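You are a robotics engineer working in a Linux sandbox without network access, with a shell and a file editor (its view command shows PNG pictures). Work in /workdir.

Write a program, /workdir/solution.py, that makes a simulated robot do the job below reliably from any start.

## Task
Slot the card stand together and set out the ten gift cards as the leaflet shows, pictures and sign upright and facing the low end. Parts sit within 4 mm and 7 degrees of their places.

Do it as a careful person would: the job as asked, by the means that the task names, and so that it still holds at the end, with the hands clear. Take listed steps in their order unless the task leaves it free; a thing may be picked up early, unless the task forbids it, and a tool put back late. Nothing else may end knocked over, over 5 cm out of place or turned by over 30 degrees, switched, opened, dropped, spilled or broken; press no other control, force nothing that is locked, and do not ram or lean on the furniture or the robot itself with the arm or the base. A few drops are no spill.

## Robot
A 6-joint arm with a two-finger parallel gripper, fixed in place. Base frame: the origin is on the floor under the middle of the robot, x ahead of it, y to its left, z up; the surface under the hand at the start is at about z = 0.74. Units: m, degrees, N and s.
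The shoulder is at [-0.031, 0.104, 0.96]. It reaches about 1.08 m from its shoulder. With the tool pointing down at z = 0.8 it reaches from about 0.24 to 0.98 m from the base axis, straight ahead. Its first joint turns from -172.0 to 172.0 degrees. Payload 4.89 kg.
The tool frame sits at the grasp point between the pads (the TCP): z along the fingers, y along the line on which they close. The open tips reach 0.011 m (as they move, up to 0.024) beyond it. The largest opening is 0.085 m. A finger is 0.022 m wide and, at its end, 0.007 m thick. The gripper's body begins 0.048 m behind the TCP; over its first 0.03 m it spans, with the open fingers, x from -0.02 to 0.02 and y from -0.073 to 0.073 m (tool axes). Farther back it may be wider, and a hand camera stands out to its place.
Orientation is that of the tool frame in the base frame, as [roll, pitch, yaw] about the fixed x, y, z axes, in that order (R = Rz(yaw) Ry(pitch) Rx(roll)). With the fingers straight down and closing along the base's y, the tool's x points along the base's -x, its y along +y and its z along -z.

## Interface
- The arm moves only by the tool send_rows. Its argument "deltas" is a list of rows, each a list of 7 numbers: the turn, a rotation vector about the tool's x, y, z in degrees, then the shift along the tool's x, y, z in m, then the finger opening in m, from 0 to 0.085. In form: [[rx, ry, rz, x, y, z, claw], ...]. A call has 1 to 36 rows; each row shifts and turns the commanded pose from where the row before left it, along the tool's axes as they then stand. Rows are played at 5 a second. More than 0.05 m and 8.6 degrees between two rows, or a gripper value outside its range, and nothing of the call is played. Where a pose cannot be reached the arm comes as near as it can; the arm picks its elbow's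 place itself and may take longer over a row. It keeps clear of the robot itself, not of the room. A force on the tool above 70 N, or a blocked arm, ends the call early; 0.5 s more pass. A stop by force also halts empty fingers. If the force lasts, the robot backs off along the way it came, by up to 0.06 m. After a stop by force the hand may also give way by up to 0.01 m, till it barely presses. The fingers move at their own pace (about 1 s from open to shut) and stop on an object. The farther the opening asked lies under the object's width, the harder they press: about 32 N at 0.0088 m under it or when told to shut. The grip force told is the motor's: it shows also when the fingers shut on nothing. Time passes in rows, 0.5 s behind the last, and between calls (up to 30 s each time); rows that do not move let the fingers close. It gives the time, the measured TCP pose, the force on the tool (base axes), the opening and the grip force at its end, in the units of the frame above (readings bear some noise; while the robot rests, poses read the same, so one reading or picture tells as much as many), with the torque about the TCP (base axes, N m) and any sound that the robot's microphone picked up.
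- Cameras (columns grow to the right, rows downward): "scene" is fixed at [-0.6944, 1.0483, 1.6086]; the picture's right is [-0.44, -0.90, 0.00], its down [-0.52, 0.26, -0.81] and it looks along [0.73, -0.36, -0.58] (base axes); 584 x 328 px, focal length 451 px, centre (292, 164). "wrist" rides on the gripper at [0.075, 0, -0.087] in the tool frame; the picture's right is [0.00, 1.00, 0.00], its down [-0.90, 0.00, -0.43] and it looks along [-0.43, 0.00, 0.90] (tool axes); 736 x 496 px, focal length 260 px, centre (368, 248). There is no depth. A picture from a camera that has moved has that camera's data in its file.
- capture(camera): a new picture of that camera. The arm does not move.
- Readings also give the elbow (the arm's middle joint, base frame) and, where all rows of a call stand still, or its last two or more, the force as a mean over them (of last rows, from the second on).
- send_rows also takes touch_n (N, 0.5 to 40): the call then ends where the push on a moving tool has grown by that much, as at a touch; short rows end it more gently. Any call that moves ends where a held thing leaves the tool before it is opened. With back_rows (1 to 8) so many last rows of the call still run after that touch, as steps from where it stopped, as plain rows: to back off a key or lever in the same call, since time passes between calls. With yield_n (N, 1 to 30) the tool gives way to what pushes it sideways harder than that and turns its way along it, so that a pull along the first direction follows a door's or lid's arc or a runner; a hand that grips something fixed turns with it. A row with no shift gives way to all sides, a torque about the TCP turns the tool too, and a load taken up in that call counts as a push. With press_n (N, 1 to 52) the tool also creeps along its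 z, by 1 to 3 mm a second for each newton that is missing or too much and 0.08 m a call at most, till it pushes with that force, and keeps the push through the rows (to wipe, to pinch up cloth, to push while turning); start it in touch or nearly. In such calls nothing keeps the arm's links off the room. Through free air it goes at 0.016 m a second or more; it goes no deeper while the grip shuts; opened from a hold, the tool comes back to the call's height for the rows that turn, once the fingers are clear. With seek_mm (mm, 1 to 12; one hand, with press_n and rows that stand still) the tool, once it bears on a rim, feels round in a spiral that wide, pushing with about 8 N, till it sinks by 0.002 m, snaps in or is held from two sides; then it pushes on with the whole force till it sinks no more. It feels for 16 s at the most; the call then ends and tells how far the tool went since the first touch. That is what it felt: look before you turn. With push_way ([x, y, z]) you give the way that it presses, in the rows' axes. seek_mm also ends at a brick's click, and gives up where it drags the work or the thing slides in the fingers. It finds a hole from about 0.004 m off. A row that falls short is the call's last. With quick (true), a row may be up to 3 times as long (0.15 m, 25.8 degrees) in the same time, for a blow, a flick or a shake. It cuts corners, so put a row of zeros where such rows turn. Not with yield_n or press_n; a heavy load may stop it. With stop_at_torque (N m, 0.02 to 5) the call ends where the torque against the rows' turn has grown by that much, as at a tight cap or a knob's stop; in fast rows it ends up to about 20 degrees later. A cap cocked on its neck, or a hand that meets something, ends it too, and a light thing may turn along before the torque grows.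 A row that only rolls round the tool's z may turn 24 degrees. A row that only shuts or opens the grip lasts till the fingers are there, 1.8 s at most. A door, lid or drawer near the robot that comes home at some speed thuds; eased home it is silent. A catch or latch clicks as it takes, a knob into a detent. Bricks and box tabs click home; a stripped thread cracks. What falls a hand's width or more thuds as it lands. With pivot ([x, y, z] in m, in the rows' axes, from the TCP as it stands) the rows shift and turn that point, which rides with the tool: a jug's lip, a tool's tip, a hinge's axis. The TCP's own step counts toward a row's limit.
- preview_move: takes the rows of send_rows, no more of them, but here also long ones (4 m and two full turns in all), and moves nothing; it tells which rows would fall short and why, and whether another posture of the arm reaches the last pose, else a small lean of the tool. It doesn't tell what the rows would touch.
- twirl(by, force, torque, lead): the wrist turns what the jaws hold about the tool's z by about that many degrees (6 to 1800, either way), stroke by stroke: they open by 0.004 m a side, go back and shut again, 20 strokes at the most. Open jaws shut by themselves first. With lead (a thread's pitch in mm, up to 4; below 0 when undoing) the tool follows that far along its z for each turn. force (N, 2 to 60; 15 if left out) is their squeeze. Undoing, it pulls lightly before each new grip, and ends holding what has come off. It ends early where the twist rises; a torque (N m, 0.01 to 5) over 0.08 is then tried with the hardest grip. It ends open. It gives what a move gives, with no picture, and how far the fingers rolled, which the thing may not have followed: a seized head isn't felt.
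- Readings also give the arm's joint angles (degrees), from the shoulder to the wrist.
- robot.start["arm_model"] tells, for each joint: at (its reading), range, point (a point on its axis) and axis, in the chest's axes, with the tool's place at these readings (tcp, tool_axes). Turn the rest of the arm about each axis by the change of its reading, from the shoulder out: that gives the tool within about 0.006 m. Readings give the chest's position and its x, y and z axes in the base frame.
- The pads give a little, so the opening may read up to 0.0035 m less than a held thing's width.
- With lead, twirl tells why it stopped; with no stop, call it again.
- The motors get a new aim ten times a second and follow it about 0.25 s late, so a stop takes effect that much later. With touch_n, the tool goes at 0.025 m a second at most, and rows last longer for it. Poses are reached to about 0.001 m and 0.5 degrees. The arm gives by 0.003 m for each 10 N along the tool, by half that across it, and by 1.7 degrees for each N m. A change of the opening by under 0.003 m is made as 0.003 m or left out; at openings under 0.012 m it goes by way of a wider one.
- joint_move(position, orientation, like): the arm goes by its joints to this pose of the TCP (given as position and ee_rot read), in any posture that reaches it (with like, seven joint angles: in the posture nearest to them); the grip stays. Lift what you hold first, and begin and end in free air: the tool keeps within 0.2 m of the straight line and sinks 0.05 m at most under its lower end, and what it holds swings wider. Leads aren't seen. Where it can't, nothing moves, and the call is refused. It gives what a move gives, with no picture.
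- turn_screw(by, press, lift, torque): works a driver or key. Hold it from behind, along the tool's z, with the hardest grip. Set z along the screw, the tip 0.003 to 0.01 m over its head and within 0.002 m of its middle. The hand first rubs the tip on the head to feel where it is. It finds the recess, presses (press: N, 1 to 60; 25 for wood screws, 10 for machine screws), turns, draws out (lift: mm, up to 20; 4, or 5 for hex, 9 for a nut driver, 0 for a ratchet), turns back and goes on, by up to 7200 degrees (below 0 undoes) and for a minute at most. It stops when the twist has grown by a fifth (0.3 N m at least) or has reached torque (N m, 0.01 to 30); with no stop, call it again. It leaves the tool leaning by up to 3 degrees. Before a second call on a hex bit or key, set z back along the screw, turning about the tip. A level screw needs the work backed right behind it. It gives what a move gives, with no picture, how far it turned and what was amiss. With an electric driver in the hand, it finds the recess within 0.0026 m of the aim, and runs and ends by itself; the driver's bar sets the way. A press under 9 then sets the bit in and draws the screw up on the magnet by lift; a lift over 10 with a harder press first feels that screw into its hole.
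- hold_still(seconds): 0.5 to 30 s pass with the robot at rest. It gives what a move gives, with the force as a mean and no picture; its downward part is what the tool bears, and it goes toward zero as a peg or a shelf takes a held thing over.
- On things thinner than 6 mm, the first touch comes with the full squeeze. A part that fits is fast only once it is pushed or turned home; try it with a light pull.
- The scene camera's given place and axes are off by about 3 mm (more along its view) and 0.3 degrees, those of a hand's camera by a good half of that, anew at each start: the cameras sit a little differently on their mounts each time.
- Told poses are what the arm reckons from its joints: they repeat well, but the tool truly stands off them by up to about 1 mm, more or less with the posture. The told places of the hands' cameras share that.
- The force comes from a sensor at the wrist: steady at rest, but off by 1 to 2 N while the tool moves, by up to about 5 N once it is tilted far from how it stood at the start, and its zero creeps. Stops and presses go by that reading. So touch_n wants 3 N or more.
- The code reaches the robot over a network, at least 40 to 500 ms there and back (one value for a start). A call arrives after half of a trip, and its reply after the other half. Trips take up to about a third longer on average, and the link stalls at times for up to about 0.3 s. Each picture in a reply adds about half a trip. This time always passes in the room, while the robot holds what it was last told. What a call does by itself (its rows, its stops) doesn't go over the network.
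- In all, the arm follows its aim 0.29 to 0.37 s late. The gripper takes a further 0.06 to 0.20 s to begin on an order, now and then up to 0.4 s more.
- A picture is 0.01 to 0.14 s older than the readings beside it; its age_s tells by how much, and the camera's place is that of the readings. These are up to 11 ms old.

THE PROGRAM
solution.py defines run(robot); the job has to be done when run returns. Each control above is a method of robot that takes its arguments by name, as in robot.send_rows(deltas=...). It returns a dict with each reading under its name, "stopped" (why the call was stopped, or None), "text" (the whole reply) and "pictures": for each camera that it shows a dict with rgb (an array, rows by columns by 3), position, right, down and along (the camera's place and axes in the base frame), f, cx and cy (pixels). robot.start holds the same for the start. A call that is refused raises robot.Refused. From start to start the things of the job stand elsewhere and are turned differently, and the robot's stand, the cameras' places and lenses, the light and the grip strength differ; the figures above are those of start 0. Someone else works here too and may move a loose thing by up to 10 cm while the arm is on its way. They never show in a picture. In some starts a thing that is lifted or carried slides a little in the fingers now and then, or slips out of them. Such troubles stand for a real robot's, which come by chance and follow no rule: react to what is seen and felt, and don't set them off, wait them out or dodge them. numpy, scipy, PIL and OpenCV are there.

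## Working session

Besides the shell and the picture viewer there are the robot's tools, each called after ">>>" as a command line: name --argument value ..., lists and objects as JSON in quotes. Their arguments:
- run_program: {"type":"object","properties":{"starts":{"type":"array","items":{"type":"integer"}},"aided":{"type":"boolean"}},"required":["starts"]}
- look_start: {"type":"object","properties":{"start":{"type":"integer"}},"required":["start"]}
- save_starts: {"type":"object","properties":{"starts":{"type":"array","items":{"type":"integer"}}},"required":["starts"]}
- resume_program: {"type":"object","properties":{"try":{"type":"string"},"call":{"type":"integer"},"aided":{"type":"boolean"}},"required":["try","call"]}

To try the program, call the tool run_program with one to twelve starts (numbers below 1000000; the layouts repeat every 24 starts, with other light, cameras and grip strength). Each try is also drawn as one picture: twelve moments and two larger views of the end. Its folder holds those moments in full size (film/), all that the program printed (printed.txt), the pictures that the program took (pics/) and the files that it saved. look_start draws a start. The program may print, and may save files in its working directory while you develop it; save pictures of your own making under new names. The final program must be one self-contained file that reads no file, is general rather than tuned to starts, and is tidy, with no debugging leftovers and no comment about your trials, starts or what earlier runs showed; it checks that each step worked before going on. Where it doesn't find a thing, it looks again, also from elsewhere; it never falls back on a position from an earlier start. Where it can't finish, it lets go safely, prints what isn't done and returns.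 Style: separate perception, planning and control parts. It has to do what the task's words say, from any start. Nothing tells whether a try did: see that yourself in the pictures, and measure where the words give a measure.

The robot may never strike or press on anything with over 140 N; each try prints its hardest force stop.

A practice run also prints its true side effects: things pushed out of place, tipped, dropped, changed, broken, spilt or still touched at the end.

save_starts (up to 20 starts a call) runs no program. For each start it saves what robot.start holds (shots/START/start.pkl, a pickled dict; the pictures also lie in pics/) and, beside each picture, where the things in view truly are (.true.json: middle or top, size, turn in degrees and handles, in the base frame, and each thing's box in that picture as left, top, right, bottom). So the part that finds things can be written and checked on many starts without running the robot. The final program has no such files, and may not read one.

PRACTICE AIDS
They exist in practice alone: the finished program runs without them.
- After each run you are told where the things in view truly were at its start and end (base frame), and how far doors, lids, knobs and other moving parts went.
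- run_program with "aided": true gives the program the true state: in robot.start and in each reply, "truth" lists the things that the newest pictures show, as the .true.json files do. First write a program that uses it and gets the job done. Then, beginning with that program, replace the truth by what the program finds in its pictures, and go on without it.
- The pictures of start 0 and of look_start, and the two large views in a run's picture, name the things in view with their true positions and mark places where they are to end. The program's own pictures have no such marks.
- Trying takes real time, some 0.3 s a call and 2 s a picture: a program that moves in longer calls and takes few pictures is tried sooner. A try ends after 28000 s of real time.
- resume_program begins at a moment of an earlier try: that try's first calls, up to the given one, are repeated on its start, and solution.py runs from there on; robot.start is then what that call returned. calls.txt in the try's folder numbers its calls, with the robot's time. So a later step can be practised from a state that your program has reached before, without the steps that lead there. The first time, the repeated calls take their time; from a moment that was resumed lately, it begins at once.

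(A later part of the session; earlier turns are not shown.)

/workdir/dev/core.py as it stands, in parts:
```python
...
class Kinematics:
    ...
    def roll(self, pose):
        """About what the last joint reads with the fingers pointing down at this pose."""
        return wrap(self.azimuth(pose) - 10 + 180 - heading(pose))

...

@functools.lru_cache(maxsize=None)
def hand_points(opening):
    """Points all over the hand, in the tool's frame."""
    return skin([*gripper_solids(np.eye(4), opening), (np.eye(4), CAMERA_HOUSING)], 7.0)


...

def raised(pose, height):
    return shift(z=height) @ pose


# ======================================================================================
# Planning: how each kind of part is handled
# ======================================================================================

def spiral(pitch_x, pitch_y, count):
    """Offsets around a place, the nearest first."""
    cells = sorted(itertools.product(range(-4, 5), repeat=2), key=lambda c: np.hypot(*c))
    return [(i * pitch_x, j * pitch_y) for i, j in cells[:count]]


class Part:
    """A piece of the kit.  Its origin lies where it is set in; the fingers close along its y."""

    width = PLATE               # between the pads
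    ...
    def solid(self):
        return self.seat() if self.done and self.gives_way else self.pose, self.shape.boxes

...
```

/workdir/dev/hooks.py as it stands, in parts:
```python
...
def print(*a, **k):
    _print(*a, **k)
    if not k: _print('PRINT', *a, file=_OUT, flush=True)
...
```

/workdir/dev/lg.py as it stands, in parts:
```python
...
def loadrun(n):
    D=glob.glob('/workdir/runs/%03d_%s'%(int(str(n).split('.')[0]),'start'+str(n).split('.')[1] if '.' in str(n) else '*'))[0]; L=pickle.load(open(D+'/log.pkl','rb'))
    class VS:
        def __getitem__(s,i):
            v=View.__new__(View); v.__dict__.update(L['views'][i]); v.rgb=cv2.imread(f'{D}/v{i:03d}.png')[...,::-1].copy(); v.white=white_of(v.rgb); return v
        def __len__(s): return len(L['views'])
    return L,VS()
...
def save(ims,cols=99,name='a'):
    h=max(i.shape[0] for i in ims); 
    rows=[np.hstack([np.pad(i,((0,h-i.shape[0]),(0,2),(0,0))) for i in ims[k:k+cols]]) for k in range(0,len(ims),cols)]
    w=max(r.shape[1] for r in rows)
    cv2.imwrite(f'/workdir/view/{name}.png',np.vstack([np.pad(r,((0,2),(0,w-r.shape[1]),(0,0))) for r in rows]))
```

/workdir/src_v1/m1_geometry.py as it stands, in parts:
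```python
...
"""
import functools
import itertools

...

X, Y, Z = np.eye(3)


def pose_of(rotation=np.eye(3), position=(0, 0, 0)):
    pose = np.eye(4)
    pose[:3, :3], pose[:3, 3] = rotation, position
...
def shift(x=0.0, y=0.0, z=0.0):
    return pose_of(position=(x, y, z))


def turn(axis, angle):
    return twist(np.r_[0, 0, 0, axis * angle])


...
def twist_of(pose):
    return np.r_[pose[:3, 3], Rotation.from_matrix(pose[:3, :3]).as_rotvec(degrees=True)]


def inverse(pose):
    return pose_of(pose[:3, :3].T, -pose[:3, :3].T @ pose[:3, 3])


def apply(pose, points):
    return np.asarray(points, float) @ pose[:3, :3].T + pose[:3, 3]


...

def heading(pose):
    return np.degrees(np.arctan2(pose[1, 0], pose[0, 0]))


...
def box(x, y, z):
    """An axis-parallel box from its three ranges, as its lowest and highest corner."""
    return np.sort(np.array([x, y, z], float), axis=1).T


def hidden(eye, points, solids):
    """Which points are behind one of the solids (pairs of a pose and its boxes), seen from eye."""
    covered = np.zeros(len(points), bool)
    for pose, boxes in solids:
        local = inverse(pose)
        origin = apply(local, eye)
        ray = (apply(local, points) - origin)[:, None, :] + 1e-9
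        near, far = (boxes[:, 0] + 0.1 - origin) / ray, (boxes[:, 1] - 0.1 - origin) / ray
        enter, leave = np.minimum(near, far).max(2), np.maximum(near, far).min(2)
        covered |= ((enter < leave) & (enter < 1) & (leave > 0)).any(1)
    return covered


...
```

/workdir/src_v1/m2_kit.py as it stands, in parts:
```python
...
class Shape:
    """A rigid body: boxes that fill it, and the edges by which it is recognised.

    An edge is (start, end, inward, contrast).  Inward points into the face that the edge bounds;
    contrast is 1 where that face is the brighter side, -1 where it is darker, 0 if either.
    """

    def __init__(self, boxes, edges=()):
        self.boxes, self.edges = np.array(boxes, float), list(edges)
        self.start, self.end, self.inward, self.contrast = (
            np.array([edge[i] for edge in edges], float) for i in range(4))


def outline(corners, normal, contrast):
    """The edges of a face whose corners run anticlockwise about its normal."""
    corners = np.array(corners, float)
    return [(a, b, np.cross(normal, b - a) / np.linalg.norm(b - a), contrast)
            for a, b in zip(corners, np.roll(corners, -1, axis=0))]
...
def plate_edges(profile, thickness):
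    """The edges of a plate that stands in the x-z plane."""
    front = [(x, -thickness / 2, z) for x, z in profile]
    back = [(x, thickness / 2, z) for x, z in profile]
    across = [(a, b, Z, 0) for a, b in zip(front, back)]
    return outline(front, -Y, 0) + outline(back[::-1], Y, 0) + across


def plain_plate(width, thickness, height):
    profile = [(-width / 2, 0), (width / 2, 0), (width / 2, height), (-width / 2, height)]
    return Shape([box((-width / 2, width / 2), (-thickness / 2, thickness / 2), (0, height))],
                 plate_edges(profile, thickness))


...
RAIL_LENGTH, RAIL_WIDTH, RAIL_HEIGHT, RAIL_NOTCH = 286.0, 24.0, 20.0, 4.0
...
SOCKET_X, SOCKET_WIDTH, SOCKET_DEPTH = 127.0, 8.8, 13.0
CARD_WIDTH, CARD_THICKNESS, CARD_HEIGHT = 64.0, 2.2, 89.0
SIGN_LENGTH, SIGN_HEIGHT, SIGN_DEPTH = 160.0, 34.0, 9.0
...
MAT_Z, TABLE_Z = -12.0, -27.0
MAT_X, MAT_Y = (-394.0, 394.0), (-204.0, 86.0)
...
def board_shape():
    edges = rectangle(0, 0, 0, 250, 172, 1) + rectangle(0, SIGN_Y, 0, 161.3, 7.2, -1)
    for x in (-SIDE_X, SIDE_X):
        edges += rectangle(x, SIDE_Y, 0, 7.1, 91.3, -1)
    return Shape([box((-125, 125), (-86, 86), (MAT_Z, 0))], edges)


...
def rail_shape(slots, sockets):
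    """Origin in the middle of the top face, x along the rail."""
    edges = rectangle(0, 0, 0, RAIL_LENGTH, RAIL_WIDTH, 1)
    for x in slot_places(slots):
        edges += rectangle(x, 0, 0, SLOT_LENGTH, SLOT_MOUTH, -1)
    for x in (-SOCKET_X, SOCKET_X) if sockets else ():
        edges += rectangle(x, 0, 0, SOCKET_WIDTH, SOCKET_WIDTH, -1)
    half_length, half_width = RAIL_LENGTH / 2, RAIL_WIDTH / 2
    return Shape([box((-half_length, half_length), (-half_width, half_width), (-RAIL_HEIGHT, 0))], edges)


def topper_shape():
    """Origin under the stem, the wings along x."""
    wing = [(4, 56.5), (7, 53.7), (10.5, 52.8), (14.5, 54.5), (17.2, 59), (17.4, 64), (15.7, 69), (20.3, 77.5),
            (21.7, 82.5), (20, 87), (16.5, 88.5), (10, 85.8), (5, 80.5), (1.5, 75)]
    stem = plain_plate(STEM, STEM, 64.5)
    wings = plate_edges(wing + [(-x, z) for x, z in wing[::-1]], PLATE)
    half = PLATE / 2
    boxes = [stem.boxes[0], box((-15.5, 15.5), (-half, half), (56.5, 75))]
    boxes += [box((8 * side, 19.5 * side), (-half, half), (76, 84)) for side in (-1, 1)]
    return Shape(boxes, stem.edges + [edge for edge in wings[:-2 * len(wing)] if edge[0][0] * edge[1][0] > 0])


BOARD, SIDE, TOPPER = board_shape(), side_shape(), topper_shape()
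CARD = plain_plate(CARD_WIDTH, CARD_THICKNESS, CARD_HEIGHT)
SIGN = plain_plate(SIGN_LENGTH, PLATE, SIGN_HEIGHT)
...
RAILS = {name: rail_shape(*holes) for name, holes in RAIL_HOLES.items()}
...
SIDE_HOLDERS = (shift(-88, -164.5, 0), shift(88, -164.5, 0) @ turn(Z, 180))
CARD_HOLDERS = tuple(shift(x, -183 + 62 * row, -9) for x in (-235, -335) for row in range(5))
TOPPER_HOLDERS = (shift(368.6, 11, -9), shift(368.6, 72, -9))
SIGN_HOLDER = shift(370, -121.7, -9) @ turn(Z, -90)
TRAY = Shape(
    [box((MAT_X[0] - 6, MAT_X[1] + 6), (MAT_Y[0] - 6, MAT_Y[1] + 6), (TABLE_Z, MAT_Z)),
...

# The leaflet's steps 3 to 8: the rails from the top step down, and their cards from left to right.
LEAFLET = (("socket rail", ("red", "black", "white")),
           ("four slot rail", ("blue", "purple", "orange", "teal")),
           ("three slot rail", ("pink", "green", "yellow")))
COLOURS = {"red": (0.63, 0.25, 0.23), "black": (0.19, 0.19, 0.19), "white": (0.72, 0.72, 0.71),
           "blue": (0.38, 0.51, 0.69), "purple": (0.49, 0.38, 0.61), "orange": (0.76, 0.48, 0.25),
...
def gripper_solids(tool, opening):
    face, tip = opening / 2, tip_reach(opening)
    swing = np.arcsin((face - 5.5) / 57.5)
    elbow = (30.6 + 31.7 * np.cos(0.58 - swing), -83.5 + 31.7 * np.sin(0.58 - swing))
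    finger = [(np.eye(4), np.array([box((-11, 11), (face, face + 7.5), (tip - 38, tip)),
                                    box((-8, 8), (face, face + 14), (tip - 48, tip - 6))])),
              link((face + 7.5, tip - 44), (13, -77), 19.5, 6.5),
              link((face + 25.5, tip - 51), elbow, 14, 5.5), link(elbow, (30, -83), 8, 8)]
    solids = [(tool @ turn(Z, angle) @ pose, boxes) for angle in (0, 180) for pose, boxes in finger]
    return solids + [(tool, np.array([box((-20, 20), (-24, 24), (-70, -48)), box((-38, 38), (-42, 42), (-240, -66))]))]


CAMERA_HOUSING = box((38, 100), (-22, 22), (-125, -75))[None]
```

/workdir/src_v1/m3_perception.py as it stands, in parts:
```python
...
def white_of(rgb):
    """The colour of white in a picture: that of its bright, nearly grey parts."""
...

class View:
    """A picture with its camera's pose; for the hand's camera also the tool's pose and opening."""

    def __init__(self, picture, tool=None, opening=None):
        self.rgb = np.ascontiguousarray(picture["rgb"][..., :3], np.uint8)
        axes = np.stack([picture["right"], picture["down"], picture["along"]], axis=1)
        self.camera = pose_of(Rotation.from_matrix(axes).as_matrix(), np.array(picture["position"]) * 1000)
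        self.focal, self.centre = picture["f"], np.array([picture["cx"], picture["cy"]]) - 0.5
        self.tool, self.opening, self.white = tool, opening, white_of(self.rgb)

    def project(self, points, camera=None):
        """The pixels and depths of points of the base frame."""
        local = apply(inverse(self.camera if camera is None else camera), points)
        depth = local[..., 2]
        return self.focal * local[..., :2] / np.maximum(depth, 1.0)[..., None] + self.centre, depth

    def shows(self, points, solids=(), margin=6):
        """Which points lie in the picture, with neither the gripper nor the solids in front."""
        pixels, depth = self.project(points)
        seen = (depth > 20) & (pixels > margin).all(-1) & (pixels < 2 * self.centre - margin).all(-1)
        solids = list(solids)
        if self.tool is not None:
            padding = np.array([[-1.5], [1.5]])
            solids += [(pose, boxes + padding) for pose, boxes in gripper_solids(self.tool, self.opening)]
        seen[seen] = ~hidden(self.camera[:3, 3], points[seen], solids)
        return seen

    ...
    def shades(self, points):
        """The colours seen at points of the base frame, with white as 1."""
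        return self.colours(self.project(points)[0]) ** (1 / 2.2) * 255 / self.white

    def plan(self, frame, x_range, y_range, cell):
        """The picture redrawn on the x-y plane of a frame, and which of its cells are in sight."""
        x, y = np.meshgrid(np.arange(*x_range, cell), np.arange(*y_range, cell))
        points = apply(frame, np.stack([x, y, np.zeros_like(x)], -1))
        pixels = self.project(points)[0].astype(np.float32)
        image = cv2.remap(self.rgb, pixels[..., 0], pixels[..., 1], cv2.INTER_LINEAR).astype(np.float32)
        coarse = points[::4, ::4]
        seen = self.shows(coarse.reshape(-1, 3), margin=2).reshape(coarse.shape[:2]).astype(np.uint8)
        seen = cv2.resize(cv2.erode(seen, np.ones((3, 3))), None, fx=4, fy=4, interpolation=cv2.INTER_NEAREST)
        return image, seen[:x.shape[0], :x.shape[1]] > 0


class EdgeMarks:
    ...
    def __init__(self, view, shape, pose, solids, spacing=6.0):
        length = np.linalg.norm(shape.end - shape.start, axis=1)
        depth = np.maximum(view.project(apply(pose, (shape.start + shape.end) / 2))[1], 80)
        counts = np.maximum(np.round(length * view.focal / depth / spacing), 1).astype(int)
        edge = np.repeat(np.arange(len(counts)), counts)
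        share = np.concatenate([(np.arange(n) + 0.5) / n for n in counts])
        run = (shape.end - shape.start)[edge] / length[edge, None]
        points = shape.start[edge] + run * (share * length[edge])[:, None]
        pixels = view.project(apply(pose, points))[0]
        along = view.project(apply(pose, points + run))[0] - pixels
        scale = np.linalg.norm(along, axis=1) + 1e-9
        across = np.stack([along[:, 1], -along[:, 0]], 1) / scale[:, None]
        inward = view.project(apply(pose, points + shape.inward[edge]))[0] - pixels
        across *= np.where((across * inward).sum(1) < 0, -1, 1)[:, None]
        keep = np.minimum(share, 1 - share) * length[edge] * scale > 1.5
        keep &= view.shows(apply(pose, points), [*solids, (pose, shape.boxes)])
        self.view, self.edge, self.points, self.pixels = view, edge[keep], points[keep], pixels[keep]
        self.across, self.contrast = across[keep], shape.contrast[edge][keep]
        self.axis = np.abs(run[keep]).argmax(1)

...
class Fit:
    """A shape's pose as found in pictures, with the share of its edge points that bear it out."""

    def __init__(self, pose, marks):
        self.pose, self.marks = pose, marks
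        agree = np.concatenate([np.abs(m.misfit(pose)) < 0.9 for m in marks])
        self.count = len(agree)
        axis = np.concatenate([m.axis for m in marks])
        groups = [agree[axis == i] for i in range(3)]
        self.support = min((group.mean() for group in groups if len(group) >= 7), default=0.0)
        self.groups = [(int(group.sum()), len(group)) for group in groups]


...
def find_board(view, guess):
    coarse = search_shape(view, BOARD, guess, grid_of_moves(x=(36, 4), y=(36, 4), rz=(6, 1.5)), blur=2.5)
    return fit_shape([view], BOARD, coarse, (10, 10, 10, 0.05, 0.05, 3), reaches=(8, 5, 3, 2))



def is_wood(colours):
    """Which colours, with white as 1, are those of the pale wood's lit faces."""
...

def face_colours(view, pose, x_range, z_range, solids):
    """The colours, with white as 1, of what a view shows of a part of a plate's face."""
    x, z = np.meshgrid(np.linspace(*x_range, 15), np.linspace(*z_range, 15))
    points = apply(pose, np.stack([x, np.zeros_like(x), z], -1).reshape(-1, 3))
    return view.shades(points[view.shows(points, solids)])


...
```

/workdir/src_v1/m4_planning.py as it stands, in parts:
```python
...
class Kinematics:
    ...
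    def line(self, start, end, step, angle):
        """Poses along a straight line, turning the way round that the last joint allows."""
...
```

```bash
cd /workdir; python3 - <<'E'
import re
g=open('src/m1_geometry.py').read()
g=g.replace("import functools\n","import collections\nimport functools\n")
g=g.replace('''X, Y, Z = np.eye(3)
''','''X, Y, Z = np.eye(3)

# Boxes at a pose, with the colours that they show; room that is merely kept clear has none.
Solid = collections.namedtuple("Solid", "pose boxes colours")
''')
g=g.replace('''def heading(pose):
    return np.degrees(np.arctan2(pose[1, 0], pose[0, 0]))
''','''def raised(pose, height):
    return shift(z=height) @ pose


def heading(pose):
    """The turn about the vertical that is left of a pose when its lean is taken out."""
    return np.degrees(np.arctan2(pose[1, 0] - pose[0, 1], pose[0, 0] + pose[1, 1]))


def upright(pose):
    return shift(*pose[:3, 3]) @ turn(Z, heading(pose))


def slant(axis):
    """The angle between a unit vector and the vertical."""
    return np.degrees(np.arccos(np.clip(axis[2], -1, 1)))
''')
i=g.index('def hidden(')
g=g[:i]+'''def corners_of(boxes):
    return np.array([list(itertools.product(*block.T)) for block in boxes])


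def hidden(eye, points, solids):
    """Which points are behind one of the solids, seen from eye."""
    covered = np.zeros(len(points), bool)
    for pose, boxes, colours in solids:
        if colours:
            local = inverse(pose)
            origin = apply(local, eye)
            ray = (apply(local, points) - origin)[:, None, :] + 1e-9
            near, far = (boxes[:, 0] + 0.1 - origin) / ray, (boxes[:, 1] - 0.1 - origin) / ray
            enter, leave = np.minimum(near, far).max(2), np.maximum(near, far).min(2)
            covered |= ((enter < leave) & (enter < 1) & (leave > 0)).any(1)
    return covered


def distances(points, solids, reach=10.0):
    """The distance from each point to the nearest solid, up to reach; below zero inside one."""
    least = np.full(len(points), reach)
    extent = corners_of([np.array([points.min(0), points.max(0)])])[0]
    for pose, boxes, _ in solids:
        into = inverse(pose)
        bounds = apply(into, extent)
        near = boxes[(boxes[:, 0] < bounds.max(0) + reach).all(1) & (boxes[:, 1] > bounds.min(0) - reach).all(1)]
        local = apply(into, points) if len(near) else None
        for low, high in near:
            outside = np.maximum(low - local, local - high)
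            gap = np.linalg.norm(np.maximum(outside, 0), axis=1) + np.minimum(outside.max(1), 0)
            least = np.minimum(least, gap)
    return least


def clearance(points, solids, reach=10.0):
    return distances(points, solids, reach).min()


def skin(solids, spacing):
    """Points all over the faces of the solids."""
    points = []
    for pose, boxes, _ in solids:
        for low, high in boxes:
            ticks = [np.linspace(a, b, int(np.ceil((b - a) / spacing)) + 1) for a, b in zip(low, high)]
            grid = np.stack(np.meshgrid(*ticks), -1).reshape(-1, 3)
            points.append(apply(pose, grid[((grid == low) | (grid == high)).any(1)]))
    return np.concatenate(points)


def tiles_of(boxes, size):
    """Tiles that cover the outside of a set of boxes: their middles, and their normals times their areas."""
    def within(points, blocks):
        return ((points[:, None] > blocks[:, 0]) & (points[:, None] < blocks[:, 1])).all(2).any(1)

    middles, normals = [], []
    for i, block in enumerate(boxes):
        counts = np.ceil((block[1] - block[0]) / size).astype(int)
        pitch = (block[1] - block[0]) / counts
        for axis, end in itertools.product(range(3), range(2)):
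            ticks = [low + (np.arange(n) + 0.5) * step for low, n, step in zip(block[0], counts, pitch)]
            ticks[axis] = [block[end, axis]]
            points, normal = np.array(list(itertools.product(*ticks))), np.eye(3)[axis] * (2 * end - 1)
            points = points[~within(points + 0.01 * normal, boxes) & ~within(points - 0.01 * normal, boxes[:i])]
            middles.append(points)
            normals.append(np.tile(normal * pitch.prod() / pitch[axis], (len(points), 1)))
    return np.concatenate(middles), np.concatenate(normals)


'''
open('src/m1_geometry.py','w').write(g)

k=open('src/m2_kit.py').read()
k=k.replace('''    contrast is 1 where that face is the brighter side, -1 where it is darker, 0 if either.
    """

    def __init__(self, boxes, edges=()):
        self.boxes, self.edges = np.array(boxes, float), list(edges)
        self.start, self.end, self.inward, self.contrast = (
            np.array([edge[i] for edge in edges], float) for i in range(4))
''','''    contrast is 1 where that face is the brighter side, -1 where it is darker, 0 if either.
    Inside the box named print its faces may show other colours than its own.
    """

    def __init__(self, boxes, edges, printed=np.zeros((2, 3)), tile=8.0):
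        self.boxes, self.edges = np.array(boxes, float), list(edges)
        self.start, self.end, self.inward, self.contrast = (
            np.array([edge[i] for edge in edges], float) for i in range(4))
        self.tiles, self.normals = tiles_of(self.boxes, tile)
        self.plain = ~((self.tiles > printed[0]) & (self.tiles < printed[1])).all(1)
        self.middle = np.average(self.tiles, axis=0, weights=np.linalg.norm(self.normals, axis=1))
        self.skin = skin([Solid(np.eye(4), self.boxes, ())], 6.0)
'''.replace("named print its","named printed its"))
k=k.replace('''def plain_plate(width, thickness, height):
    profile = [(-width / 2, 0), (width / 2, 0), (width / 2, height), (-width / 2, height)]
    return Shape([box((-width / 2, width / 2), (-thickness / 2, thickness / 2), (0, height))],
                 plate_edges(profile, thickness))
''','''def plain_plate(width, thickness, height, **options):
    profile = [(-width / 2, 0), (width / 2, 0), (width / 2, height), (-width / 2, height)]
    return Shape([box((-width / 2, width / 2), (-thickness / 2, thickness / 2), (0, height))],
                 plate_edges(profile, thickness), **options)
''')
k=k.replace("64.0, 2.2, 89.0","64.0, 2.0, 89.0")
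k=k.replace("return Shape([box((-125, 125), (-86, 86), (MAT_Z, 0))], edges)","return Shape([box((-125, 125), (-86, 86), (MAT_Z, 0))], edges, tile=20.0)")
k=k.replace("(-RAIL_HEIGHT, 0))], edges)","(-RAIL_HEIGHT, 0))], edges, tile=12.0)")
k=k.replace("if edge[0][0] * edge[1][0] > 0])","if edge[0][0] * edge[1][0] > 0], tile=5.0)")
k=k.replace("CARD = plain_plate(CARD_WIDTH, CARD_THICKNESS, CARD_HEIGHT)","CARD = plain_plate(CARD_WIDTH, CARD_THICKNESS, CARD_HEIGHT, printed=box((-26, 26), (-2, 2), (8, 82)))")
i,j=k.index("TRAY = Shape("),k.index("# The leaflet's steps")
k=k[:i]+'''
# Colours by their hue: the logarithms of red over green and of blue over green.
HUES = {"blue": (-0.31, 0.24), "green": (-0.21, -0.30), "red": (0.75, -0.12), "orange": (0.42, -0.58),
        "teal": (-0.64, -0.04), "purple": (0.22, 0.38), "pink": (0.29, 0.08), "yellow": (0.12, -0.70),
        "white": (0.02, -0.02), "black": (0.05, -0.04), "mat": (-0.18, -0.02), "wood": (0.12, -0.25),
        "brown": (0.33, -0.39)}
ANY, WOOD, PRINT = tuple(HUES), ("wood",), ("white", "pink", "wood")
BOARD_COLOUR = np.array([0.98, 0.85, 0.665])

FIXTURES = (
    ([box(MAT_X, MAT_Y, (TABLE_Z, MAT_Z))], ("mat",)),
    ([box((MAT_X[0] - 6, MAT_X[1] + 6), (MAT_Y[0] - 6, MAT_Y[1] + 6), (TABLE_Z, MAT_Z - 0.01))], ("wood", "brown")),
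    ([box((-135, 135), (-20, 20), (MAT_Z, -2)), box((-20, 20), (-96, 96), (MAT_Z, -2))], ("red", "pink")),
    ([box((358, 382), (-210, -32), (MAT_Z, 0))]
     + [box((x - 54, x + 54), (-177, -152), (MAT_Z, 0)) for x in (-88, 88)]
     + [box((-378, -193), (y - 10, y + 10), (MAT_Z, 0)) for y in range(-183, 66, 62)]
     + [box((356, 381), (y - 12.5, y + 12.5), (MAT_Z, 4)) for y in (11, 72)], WOOD),
    ([box((-520, 440), (-225, 125), (-60, TABLE_Z))], ("white",)),
    ([box((-900, 600), (-235, 500), (-60, TABLE_Z - 0.01))], ANY),
    # The room of the leaflet, which leans behind the tray, and the wall on the right.
    ([box((-320, 320), (y, y + 30), (TABLE_Z, TABLE_Z + 1.1 * (y - 100))) for y in range(130, 400, 30)], ()))
WALL_X = 590.0


def fixtures(kit):
    return [Solid(kit, np.array(boxes), colours) for boxes, colours in FIXTURES]


'''+k[j:]
k=k.replace("# The room of the leaflet, which leans behind the tray, and the wall on the right.","# The room of the leaflet, which leans behind the tray.")
i,j=k.index("COLOURS = {"),k.index("\n\n# =====",k.index("COLOURS = {"))
k=k[:i]+"CARD_COLOURS = [colour for _, colours in LEAFLET for colour in colours]\n"+k[j:]
k=k.replace('''    solids = [(tool @ turn(Z, angle) @ pose, boxes) for angle in (0, 180) for pose, boxes in finger]
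    return solids + [(tool, np.array([box((-20, 20), (-24, 24), (-70, -48)), box((-38, 38), (-42, 42), (-240, -66))]))]
''','''    body = np.array([box((-20, 20), (-24, 24), (-70, -48)), box((-38, 38), (-42, 42), (-240, -66))])
    fingers = [Solid(tool @ turn(Z, angle) @ pose, boxes, ANY) for angle in (0, 180) for pose, boxes in finger]
    return [*fingers, Solid(tool, body, ANY)]
''')
k=k.replace("CAMERA_HOUSING = box((38, 100), (-22, 22), (-125, -75))[None]",'''@functools.lru_cache(maxsize=None)
def hand_points(opening):
    """Points all over the gripper and its camera, in the tool's frame."""
    camera = Solid(np.eye(4), box((38, 100), (-22, 22), (-125, -75))[None], ())
    return skin([*gripper_solids(np.eye(4), opening), camera], 7.0)''')
open('src/m2_kit.py','w').write(k)

p=open('src/m3_perception.py').read()
p=p.replace('''    def __init__(self, picture, tool=None, opening=None):''','''    def __init__(self, picture, tool=None, opening=None, white=None):''')
p=p.replace('''        self.tool, self.opening, self.white = tool, opening, white_of(self.rgb)
''','''        self.tool, self.opening = tool, opening
        self.white = white_of(self.rgb) if white is None else white

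    def gripper(self):
        """The gripper as far as it may hide things, with a margin."""
        solids = gripper_solids(self.tool, self.opening) if self.tool is not None else []
        return [solid._replace(boxes=solid.boxes + [[-1.5], [1.5]]) for solid in solids]
''')
p=p.replace('''        solids = list(solids)
        if self.tool is not None:
            padding = np.array([[-1.5], [1.5]])
            solids += [(pose, boxes + padding) for pose, boxes in gripper_solids(self.tool, self.opening)]
        seen[seen] = ~hidden(self.camera[:3, 3], points[seen], solids)
''','''        seen[seen] = ~hidden(self.camera[:3, 3], points[seen], [*solids, *self.gripper()])
''')
p=p.replace('''    def plan(self, frame''','''    @functools.cached_property
    def hues(self):
        """The nearest of the kit's colours at every second pixel, as a bit."""
        shade = np.log(cv2.GaussianBlur(self.rgb, (0, 0), 0.7)[::2, ::2] / self.white + 0.03)
        hue = shade[..., None, [0, 2]] - shade[..., None, [1]]
        distance = np.linalg.norm(hue - np.array(list(HUES.values())), axis=-1)
        dark = shade.mean(-1) < np.log(0.36)
        distance[dark, ANY.index("white")] = distance[~dark, ANY.index("black")] = np.inf
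        return 1 << distance.argmin(-1)

    def render(self, solids):
        """The depth and the colour bits that the solids and the gripper give to every second pixel."""
        rows, columns = self.hues.shape
        pixels = np.stack(np.meshgrid(np.arange(columns), np.arange(rows)), -1) * 2
        rays = np.dstack([(pixels - self.centre) / self.focal, np.ones((rows, columns))])
        depths, expected = np.full((rows, columns), np.inf), np.full((rows, columns), bits_of(ANY))
        for pose, boxes, colours in [*solids, *self.gripper()]:
            local = inverse(pose) @ self.camera
            for block, corners, depth in zip(boxes, *self.project(apply(pose, corners_of(boxes)))):
                if not colours or depth.max() < 1:
                    continue
                low, high = np.clip([corners.min(0) / 2, corners.max(0) / 2 + 2], 0, 9999).astype(int)
                window = np.s_[low[1]:high[1], low[0]:high[0]] if depth.min() > 1 else np.s_[:, :]
                ray = rays[window] @ local[:3, :3].T + 1e-9
                near, far = (block[0] - local[:3, 3]) / ray, (block[1] - local[:3, 3]) / ray
                enter, leave = np.minimum(near, far).max(-1), np.maximum(near, far).min(-1)
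                hit = (enter < leave) & (enter > 0) & (enter < depths[window])
                depths[window][hit], expected[window][hit] = enter[hit], bits_of(colours)
        return depths, expected

    def plan(self, frame''')
p=p.replace('''class View:''','''def bits_of(colours):
    return sum(1 << ANY.index(colour) for colour in set(colours))


class View:''')
p=p.replace("[*solids, (pose, shape.boxes)])","[*solids, Solid(pose, shape.boxes, ANY)])")
p=p.replace('''        self.groups = [(int(group.sum()), len(group)) for group in groups]
''','''        self.share = agree.mean() if len(agree) >= 12 else 0.0
''').replace("        self.count = len(agree)\n","")
p=p.replace('''    """A shape's pose as found in pictures, with the share of its edge points that bear it out."""''','''    """A shape's pose as found in pictures.

    share is the part of its edge points that bear it out, support that of the worst direction.
    """''')
i=p.index("def face_colours(")
p=p[:i]+'''def board_white(views, board, solids):
    """The colour of white for the hand's camera, from that of the bare board."""
    points = apply(board, BOARD.tiles[(BOARD.normals[:, 2] > 0)])
    colours = [view.shades(points[view.shows(points, solids)]) * view.white for view in views]
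    return np.median(np.concatenate(colours), axis=0) / BOARD_COLOUR


def hues_at(view, points, solids):
    """The colour bits at those of the points that a view shows."""
    column, row = np.round(view.project(points[view.shows(points, solids)])[0] / 2).astype(int).T
    return view.hues[row, column]


def name_cards(view, holders, solids):
    """The colour of the card in each holder, and the share of its border that shows it, at the least."""
    border = CARD.tiles[CARD.plain & (CARD.tiles[:, 1] < -0.9) & (CARD.tiles[:, 2] > 50)]
    shares = np.zeros((len(holders), len(CARD_COLOURS)))
    for lean in (-6, -4, -2, 0, 3, 6):
        cards = [Solid(holder @ turn(X, lean), CARD.boxes, ANY) for holder in holders]
        for i, card in enumerate(cards):
            hues = hues_at(view, apply(card.pose, border), [*solids, *cards])
            found = [(hues == bits_of([colour])).sum() / max(len(hues), 6) for colour in CARD_COLOURS]
            shares[i] = np.maximum(shares[i], found)
    rows, columns = linear_sum_assignment(-shares)
    return [CARD_COLOURS[i] for i in columns], shares[rows, columns].min()


class Evidence:
    """What pictures say for and against a thing of certain colours being at a place.

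    A pixel speaks for it if it has such a colour and the known solids don't account for that; it
    speaks against it if it shows just what the known solids would show without the thing.
    """

    def __init__(self, views, colours, solids):
        self.layers = []
        for view in views:
            depths, expected = view.render(solids)
            for axis in (0, 1):
                expected = np.bitwise_or.reduce([np.roll(expected, step, axis) for step in (-1, 0, 1)])
            own, explained = view.hues & bits_of(colours) > 0, view.hues & expected > 0
            values = np.where(own, np.where(explained, 0.1, 1.0), np.where(explained, -1.0, 0.0))
            self.layers.append((view, np.pad(depths, 1), np.pad(values, 1)))

    def at(self, points):
        """For each view: the evidence at the points, whether they are in sight, and their depths."""
        for view, depths, values in self.layers:
            pixels, depth = view.project(points)
            column, row = np.moveaxis(np.clip(pixels / 2 + 1.5, 0, np.array(values.shape[::-1]) - 1).astype(int), -1, 0)
            seen = (depth > 20) & (depth < depths[row, column] + 1.0)
            yield view, values[row, column] * seen, seen, np.maximum(depth, 20)

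    def weigh(self, shape, poses):
        """The evidence for the shape at each pose, and the area that it is drawn from, in pixels."""
        rotations = np.swapaxes(poses[:, :3, :3], 1, 2)
        points, normals = shape.tiles @ rotations + poses[:, None, :3, 3], shape.normals @ rotations
        total, area = 0.0, 0.0
        for view, value, seen, depth in self.at(points):
            size = np.maximum((normals * (view.camera[:3, 3] - points)).sum(-1), 0) * view.focal ** 2 / depth ** 3
            total += (size * np.where(shape.plain, value, np.maximum(value, 0.1 * seen))).sum(1)
            area += (size * seen).sum(1)
        return total, area

    def share(self, shape, pose):
        """The evidence for the shape at one pose, from -1 to 1."""
        total, area = self.weigh(shape, pose[None])
        return total[0] / max(area[0], 150.0)

    def best(self, shape, poses):
        return poses[self.weigh(shape, np.array(poses))[0].argmax()]


def hunt(evidence, shape, kit, place, count=4):
    """The likeliest poses of a shape that may lie any way up near a place in the kit's frame."""
    random = np.random.default_rng(0)
    ticks = np.arange(-240, 241, 8.0)
    cells = np.stack(np.meshgrid(place[0] + ticks, place[1] + ticks, np.arange(TABLE_Z + 2, 200, 6.0)), -1)
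    cells = apply(kit, cells.reshape(-1, 3))
    votes = sum(value for _, value, _, _ in evidence.at(cells))
    cells = cells[np.argsort(-votes - random.random(len(votes)) * 0.5)[:600]]

    def poses_of(rotations, middles):
        poses = np.tile(np.eye(4), (len(middles), 1, 1))
        poses[:, :3, :3], poses[:, :3, 3] = rotations, middles - rotations @ shape.middle
        return poses

    seeds = 3000
    angles = random.uniform(-180, 180, (seeds, 3))
    angles[::2, :2] = random.integers(4, size=(seeds // 2, 2)) * 90
    rotations = Rotation.from_euler("xyz", angles, degrees=True).as_matrix()
    offsets = shape.middle - shape.tiles[random.integers(len(shape.tiles), size=seeds)]
    middles = cells[random.integers(len(cells), size=seeds)] + (rotations @ offsets[..., None])[..., 0] * 0.7
    scores = evidence.weigh(shape, poses_of(rotations, middles))[0]
    radii = np.sqrt(np.square(shape.tiles - shape.middle).mean(0))
    levers = np.sqrt(np.square(radii).sum() - np.square(radii))
    for kept, tries, step in ((200, 2, 8.0), (80, 4, 5.0), (30, 10, 2.5), (12, 24, 1.0)):
        order = np.argsort(-scores)[:kept]
        rotations, middles, scores = rotations[order], middles[order], scores[order]
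        for _ in range(18):
            moves = random.normal(size=(kept, tries, 6)) * (random.random((kept, tries, 6)) < 0.4) * step
            spins = Rotation.from_rotvec(moves[..., 3:].reshape(-1, 3) / levers).as_matrix()
            turned = rotations[:, None] @ spins.reshape(kept, tries, 3, 3)
            moved = middles[:, None] + (rotations[:, None] @ moves[..., :3, None])[..., 0]
            tried = evidence.weigh(shape, poses_of(turned.reshape(-1, 3, 3), moved.reshape(-1, 3)))[0]
            tried = tried.reshape(kept, tries)
            better = np.flatnonzero(tried.max(1) > scores)
            best = tried.argmax(1)[better]
            rotations[better], middles[better] = turned[better, best], moved[better, best]
            scores[better] = tried[better, best]
    return poses_of(rotations, middles)[np.argsort(-scores)[:count]]


'''
p=p.replace("reaches=(8, 5, 3, 2))\n\n\n\n","reaches=(8, 5, 3, 2))\n\n\n")
open('src/m3_perception.py','w').write(p)
E
cat src/m[1-3]*.py > dev/core.py; cd dev; python3 -c "
from core import *
for s in (CARD,SIDE,SIGN,TOPPER,BOARD,*RAILS.values()): print(len(s.tiles),s.plain.sum(),s.middle.round(1),len(s.skin))
print(len(hand_points(20.)))"
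```

```text
232 112 [ 0.   0.  44.5] 384
442 442 [20.   0.  35.6] 1592
250 250 [ 0.  0. 17.] 392
258 258 [ 0.  -0.  52.5] 204
278 278 [-0. -0. -6.] 2722
200 200 [ -0.   0. -10.] 802
200 200 [ -0.   0. -10.] 802
200 200 [ -0.   0. -10.] 802
3182
```

```bash
cd /workdir/dev; cat > t_lab.py <<'E'
from lg import *
import time
PAL={'blue':(255,80,0),'green':(0,170,0),'red':(0,0,255),'orange':(0,140,255),'teal':(200,200,0),'purple':(200,0,150),'pink':(200,150,255),'yellow':(0,255,255),'white':(255,255,255),'black':(0,0,0),'mat':(80,90,40),'wood':(140,190,220),'brown':(20,60,120)}
def labim(v):
    return np.array([PAL[k] for k in ANY],np.uint8)[np.log2(v.hues).round().astype(int)]
def old(run):
    L,V=loadrun(run); cf=[f for f in L['fits'] if f['shape']=='CARD'][:10]; kit=cf[0]['solids'][0][0]
    vs=[V[i] for i in range(2,9)]
    w=board_white(vs[:5],kit,[Solid(kit@h,SIDE.boxes,ANY) for h in SIDE_HOLDERS])
    for v in vs: v.white=w
    return L,V,vs,kit,cf,w
if __name__=='__main__':
    ims=[]
    for run in ('17.0','17.4','17.9','16.3'):
        L,V,vs,kit,cf,w=old(run); print(w)
        t=time.time(); print(name_cards(vs[5],[kit@h for h in CARD_HOLDERS],fixtures(kit)),time.time()-t)
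        ims+=[vs[0].rgb[::2,::2,::-1],labim(vs[0]),labim(vs[5]),labim(vs[6])]
    save(ims,4)
E
python3 t_lab.py; for s in 017_start0 017_start4 017_start9 016_start3; do grep ^cards ../runs/$s/notes.txt; done
```

```text
[193.97 191.38 187.04]
(['blue', 'green', 'white', 'red', 'orange', 'teal', 'black', 'purple', 'pink', 'yellow'], np.float64(0.8125)) 0.13644027709960938
[181.06 185.81 174.61]
(['blue', 'green', 'white', 'red', 'orange', 'teal', 'black', 'purple', 'pink', 'yellow'], np.float64(0.875)) 0.10150313377380371
[206.73 213.28 211.13]
(['blue', 'green', 'white', 'red', 'orange', 'teal', 'black', 'purple', 'pink', 'yellow'], np.float64(0.875)) 0.10511016845703125
[136.84 137.78 128.1 ]
(['blue', 'green', 'white', 'red', 'orange', 'teal', 'black', 'purple', 'pink', 'yellow'], np.float64(0.875)) 0.09538030624389648
cards ['blue', 'green', 'white', 'red', 'orange', 'teal', 'black', 'purple', 'pink', 'yellow'] 0.048625721788516735
cards ['blue', 'green', 'white', 'red', 'orange', 'teal', 'black', 'purple', 'pink', 'yellow'] 0.08407293677154339
cards ['blue', 'green', 'white', 'red', 'orange', 'teal', 'black', 'purple', 'pink', 'yellow'] 0.07232420565105005
cards ['blue', 'green', 'white', 'red', 'orange', 'teal', 'black', 'purple', 'pink', 'yellow'] 0.06746744869744903
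```

View /workdir/view/a.png

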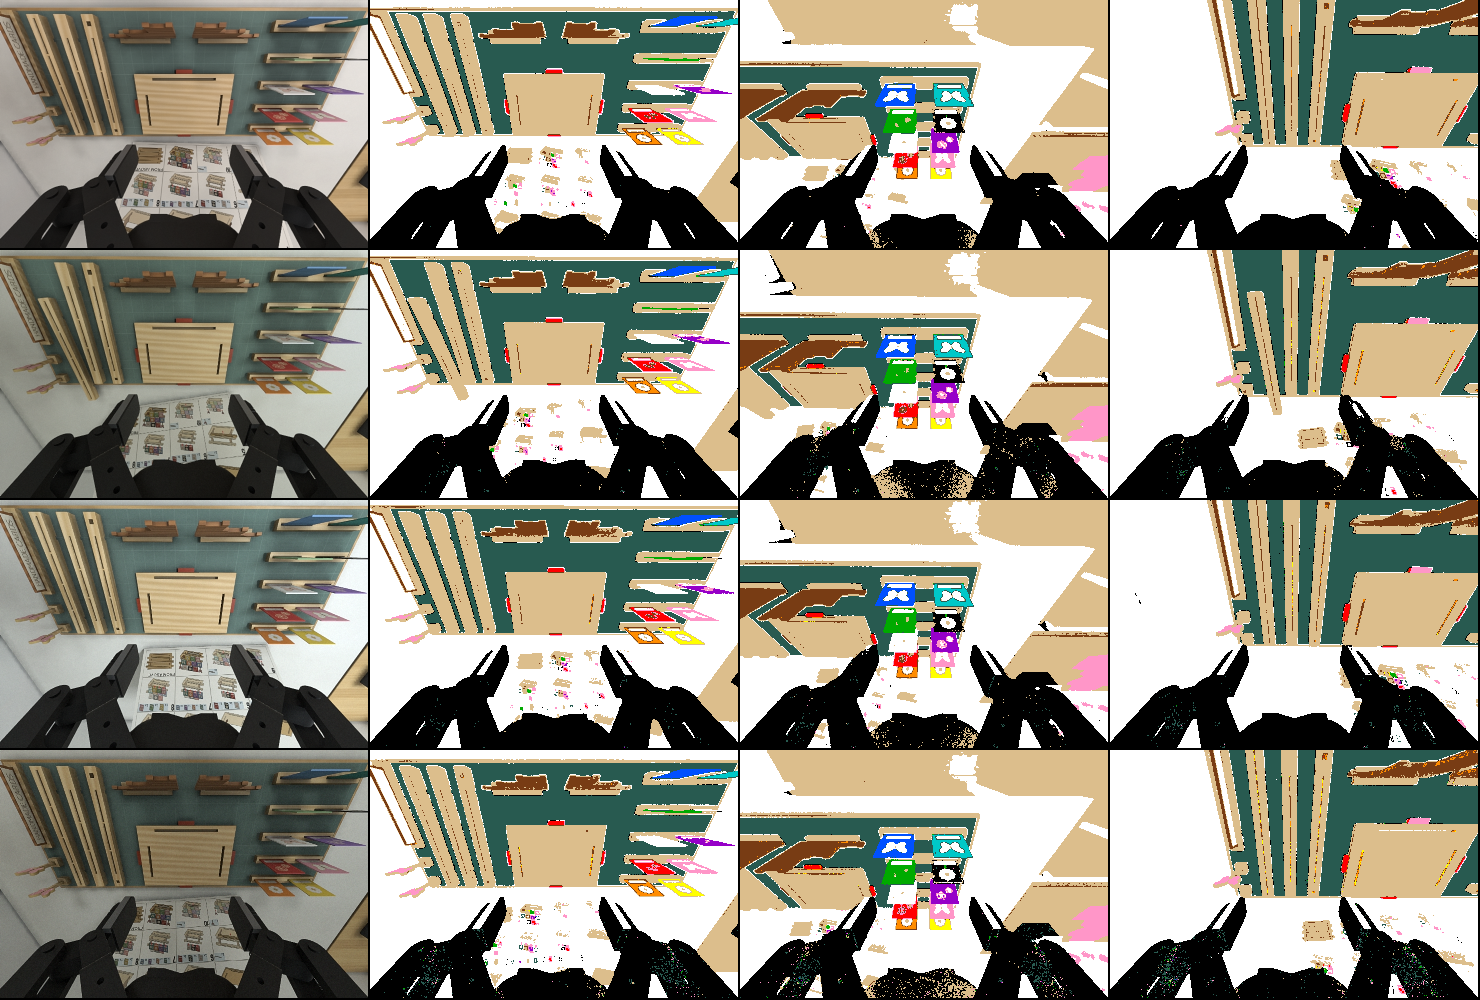

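```bash
cd /workdir/dev; cat > t_hunt.py <<'E'
from t_lab import *
for run in ('17.4','16.3'):
    L,V,vs,kit,cf,w=old(run)
    names=['blue', 'green', 'white', 'red', 'orange', 'teal', 'black', 'purple', 'pink', 'yellow']
    things={n:(CARD,f['pose'],(n,)) for n,f in zip(names,cf)}
    for i,h in enumerate(SIDE_HOLDERS): things['side%d'%i]=(SIDE,kit@h,('brown',))
    for i,h in enumerate(TOPPER_HOLDERS): things['top%d'%i]=(TOPPER,kit@h,('wood','pink'))
    things['sign']=(SIGN,kit@SIGN_HOLDER,('brown','white','wood'))
    for f in L['fits'][:16]:
        if f['shape'] in RAILS: things[f['shape']]=(RAILS[f['shape']],f['pose'],('wood',))
    for n in ('green','white','black','side0','top0','sign','socket rail'):
        sh,pose,col=things[n]
        sol=fixtures(kit)+[Solid(kit,BOARD.boxes,WOOD)]+[Solid(p,s.boxes,c+(PRINT if s is CARD else WOOD)) for k,(s,p,c) in things.items() if k!=n]
        t=time.time(); ev=Evidence([vs[i] for i in (0,1,4,5 if sh is CARD else 6)],col,sol); t1=time.time()
        place=apply(inverse(kit),pose[:3,3])+40
        ps=hunt(ev,sh,kit,place)
        d=[(apply(inverse(pose)@p,sh.middle)-sh.middle).round(1).tolist() for p in ps[:2]]
        print(run,n,'%.1f %.1f'%(t1-t,time.time()-t1),d,twist_of(inverse(pose)@ps[0])[3:].round(),'share %.2f true %.2f'%(ev.share(sh,ps[0]),ev.share(sh,pose)),ev.weigh(sh,np.array([ps[0],pose]))[0].round())
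E
python3 t_hunt.py
```

```text
17.4 green 0.5 2.7 [[2.2, -0.2, 2.9], [-0.8, -0.9, 0.9]] [-1.  0.  1.] share 0.81 true 0.79 [3047. 2789.]
17.4 white 0.3 2.7 [[122.3, -9.2, 192.6], [-96.0, -188.9, 89.3]] [ 38.  -5. -94.] share 0.14 true 0.63 [4019. 2264.]
17.4 black 0.3 2.7 [[-2.4, -38.4, 38.1], [16.9, -64.5, 111.1]] [ -3.  70. -69.] share 0.38 true 0.34 [1463. 1159.]
17.4 side0 0.4 5.2 [[6.4, -0.2, -41.0], [-13.9, -0.1, -50.7]] [  0. -90.  -2.] share 0.63 true 0.20 [11938.  7180.]
17.4 top0 0.3 3.1 [[-207.7, -77.9, 125.8], [-154.6, -199.3, 33.6]] [  5. -80. 115.] share 0.11 true 0.38 [1381.  744.]
17.4 sign 0.3 2.9 [[-22.8, -69.8, 172.2], [-16.8, -75.9, 204.8]] [-108.  -26.  115.] share 0.78 true 0.73 [19671.  6504.]
17.4 socket rail 0.3 2.4 [[-7.3, 0.1, 6.3], [-7.2, -0.1, 4.9]] [166.   1.  -2.] share 0.98 true 0.96 [19976. 18053.]
16.3 green 0.4 2.5 [[-1.2, -0.7, 2.0], [-1.5, -0.5, 1.3]] [   1.   -5. -180.] share 0.82 true 0.75 [3481. 3057.]
16.3 white 0.3 2.7 [[183.4, 123.0, 107.2], [26.5, -203.3, 155.0]] [-40. 105. -21.] share 0.10 true 0.68 [6587. 2581.]
16.3 black 0.3 2.6 [[-2.8, 7.7, -7.3], [-8.0, 22.9, -21.0]] [ -8.  10. 172.] share 0.51 true 0.19 [1605.  656.]
16.3 side0 0.4 5.1 [[2.5, 1.2, -56.9], [4.0, -1.5, -53.2]] [  6. -88. -14.] share 0.60 true 0.00 [9056.   87.]
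16.3 top0 0.3 2.8 [[-186.0, -189.7, 75.5], [-160.6, -187.4, 80.2]] [-14.  82. -13.] share 0.97 true 0.40 [2691.  813.]
16.3 sign 0.3 2.7 [[-6.8, -12.0, 19.0], [-1.6, -7.1, 7.0]] [132.   1.  -1.] share 0.63 true 0.74 [10522.  6719.]
16.3 socket rail 0.3 2.2 [[6.2, 0.4, 4.8], [6.3, -0.0, 4.3]] [-9.  2.  0.] share 0.97 true 0.98 [20002. 18551.]
```

```bash
cd /workdir; python3 - <<'E'
p=open('src/m3_perception.py').read()
i,j=p.index("class Evidence:"),p.index("    def best(self, shape, poses):")
p=p[:i]+'''class Evidence:
    """What pictures say for and against a thing of certain colours, the main one first, being at a place.

    A pixel speaks for it if it has such a colour and the known solids don't account for that; it
    speaks against it if it shows just what the known solids would show without the thing.
    """

    def __init__(self, views, colours, solids):
        self.layers = []
        for view in views:
            depths, expected = view.render(solids)
            for axis in (0, 1):
                expected = np.bitwise_or.reduce([np.roll(expected, step, axis) for step in (-1, 0, 1)])
            main, own, explained = (view.hues & bits > 0 for bits in (bits_of(colours[:1]), bits_of(colours), expected))
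            values = np.where(explained, np.select([main, own], [0.0, -0.3], -1.0), own)
            self.layers.append((view, np.pad(depths, 1), np.pad(values, 1)))

    def at(self, points):
        """For each view: its camera's place, the evidence at the points, and whether they are in sight."""
        for view, depths, values in self.layers:
            pixels, depth = view.project(points)
            cells = np.clip(pixels / 2 + 1.5, 0, np.array(values.shape[::-1]) - 1).astype(int)
            seen = (depth > 20) & (depth < depths[cells[..., 1], cells[..., 0]] + 1.0)
            yield view.camera[:3, 3], values[cells[..., 1], cells[..., 0]] * seen, seen

    def weigh(self, shape, poses):
        """The evidence for the shape at each pose, and the area that it is drawn from."""
        rotations = np.swapaxes(poses[:, :3, :3], 1, 2)
        points, normals = shape.tiles @ rotations + poses[:, None, :3, 3], shape.normals @ rotations
        total, area = 0.0, 0.0
        for eye, value, seen in self.at(points):
            rays = eye - points
            size = np.maximum((normals * rays).sum(-1), 0) / np.linalg.norm(rays, axis=-1)
            total += (size * np.where(shape.plain, value, np.maximum(value, 0))).sum(1)
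            area += (size * seen * np.where(shape.plain, 1.0, 0.5)).sum(1)
        return total, area

    def share(self, shape, pose):
        """The evidence for the shape at one pose, from -1 to about 1."""
        total, area = self.weigh(shape, pose[None])
        return total[0] / max(area[0], 200.0)

'''+p[j:]
p=p.replace("votes = sum(value for _, value, _, _ in evidence.at(cells))","votes = sum(value for _, value, _ in evidence.at(cells))")
open('src/m3_perception.py','w').write(p)
E
cat src/m[1-3]*.py > dev/core.py; cd dev; sed -i "s/(CARD,f\['pose'\],(n,))/(CARD,f['pose'],{'black':('black','white'),'white':('white','pink')}.get(n,(n,)))/; s/kit@h,('brown',))/kit@h,('brown','wood'))/; s/('wood','pink'))/('pink','wood'))/; s/f\['pose'\],('wood',))/f['pose'],('wood','brown'))/" t_hunt.py; python3 t_hunt.py
```

```text
17.4 green 0.4 2.7 [[-0.6, -0.3, 3.3], [1.5, 31.5, -22.6]] [   1.   -2. -180.] share 1.17 true 1.09 [3261. 2921.]
17.4 white 0.3 3.1 [[1.5, -2.0, 1.7], [2.2, -1.5, 1.4]] [-180.   -2.    1.] share 1.00 true 0.85 [3146. 2792.]
17.4 black 0.3 3.1 [[-20.6, 39.9, -33.2], [-18.8, 36.0, -29.0]] [95. 46. 93.] share 0.70 true 0.84 [3405. 2150.]
17.4 side0 0.4 6.0 [[-14.8, 5.7, -50.3], [5.6, 7.2, -57.0]] [-114.   28. -112.] share 0.58 true 0.37 [7026. 5058.]
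17.4 top0 0.3 3.4 [[-196.6, -205.1, 17.3], [-215.7, -192.3, 60.0]] [ 109.  -16. -130.] share 0.97 true 0.14 [664. 245.]
17.4 sign 0.3 3.4 [[-4.2, 3.4, 0.6], [-4.0, 2.2, -6.3]] [  2. 177. -25.] share 0.62 true 0.60 [4611. 3708.]
17.4 socket rail 0.3 2.7 [[-9.5, -0.1, 2.1], [-9.4, 0.1, 2.1]] [172.  -1.   1.] share 1.00 true 0.95 [20895. 20097.]
16.3 green 0.4 3.1 [[0.5, 0.2, 3.6], [1.3, 2.7, -1.5]] [  -0.   -0. -180.] share 1.18 true 1.06 [3533. 3140.]
16.3 white 0.3 3.2 [[-0.1, 0.4, 0.3], [-0.6, 0.1, -2.2]] [  -1.    1. -179.] share 0.97 true 0.86 [3270. 2921.]
16.3 black 0.3 3.1 [[-10.5, 25.5, -15.6], [-5.3, 26.4, -21.8]] [-137.   53.  101.] share 1.13 true 0.78 [3363. 1991.]
16.3 side0 0.3 5.9 [[-15.7, 10.6, -55.2], [-15.1, 7.5, -55.9]] [-117.   36. -103.] share 0.59 true 0.16 [5637. 2195.]
16.3 top0 0.3 3.4 [[-164.2, 85.5, -53.2], [-166.9, 91.5, -66.5]] [23. 86. 21.] share 0.38 true 0.18 [846. 320.]
16.3 sign 0.3 3.3 [[2.3, 1.1, -5.2], [-6.3, 5.9, -6.0]] [152.  -1.   0.] share 0.84 true 0.61 [5293. 3747.]
16.3 socket rail 0.3 2.7 [[4.2, 0.5, 2.2], [4.4, 0.9, 2.1]] [  0. 179. -12.] share 0.97 true 0.96 [20917. 20261.]
```

```bash
cd /workdir/dev; cat >> t_lab.py <<'E'
def evim(ev,shape=None,poses=()):
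    out=[]
    for v,d,val in ev.layers:
        val=val[1:-1,1:-1]; im=(v.rgb[::2,::2,::-1]*.5).astype(np.uint8)
        im[val>.5]=(0,255,0); im[(val>-.5)&(val<.5)]//=2; im[(val>-.5)&(val<.5)]+=np.array((100,0,0),np.uint8)
        for p,c in zip(poses,((0,0,255),(255,255,0))):
            for a,b in zip(v.project(apply(p,shape.start))[0],v.project(apply(p,shape.end))[0]): cv2.line(im,tuple((a/2).round().astype(int).clip(-999,999).tolist()),tuple((b/2).round().astype(int).clip(-999,999).tolist()),c,1)
        out.append(im)
    return out
E
sed -i "s/for run in ('17.4','16.3'):/IM=[]\nfor run in ('16.3',):/; s/for n in ('green'.*/for n in ('black','side0','top0'):/" t_hunt.py; cat >> t_hunt.py <<'E'
        IM+=evim(ev,sh,[ps[0],pose])
save(IM,4)
E
python3 t_hunt.py
```

```text
16.3 black 0.4 2.7 [[-10.5, 25.5, -15.6], [-5.3, 26.4, -21.8]] [-137.   53.  101.] share 1.13 true 0.78 [3363. 1991.]
16.3 side0 0.3 5.3 [[-15.7, 10.6, -55.2], [-15.1, 7.5, -55.9]] [-117.   36. -103.] share 0.59 true 0.16 [5637. 2195.]
16.3 top0 0.3 3.2 [[-164.2, 85.5, -53.2], [-166.9, 91.5, -66.5]] [23. 86. 21.] share 0.38 true 0.18 [846. 320.]
```

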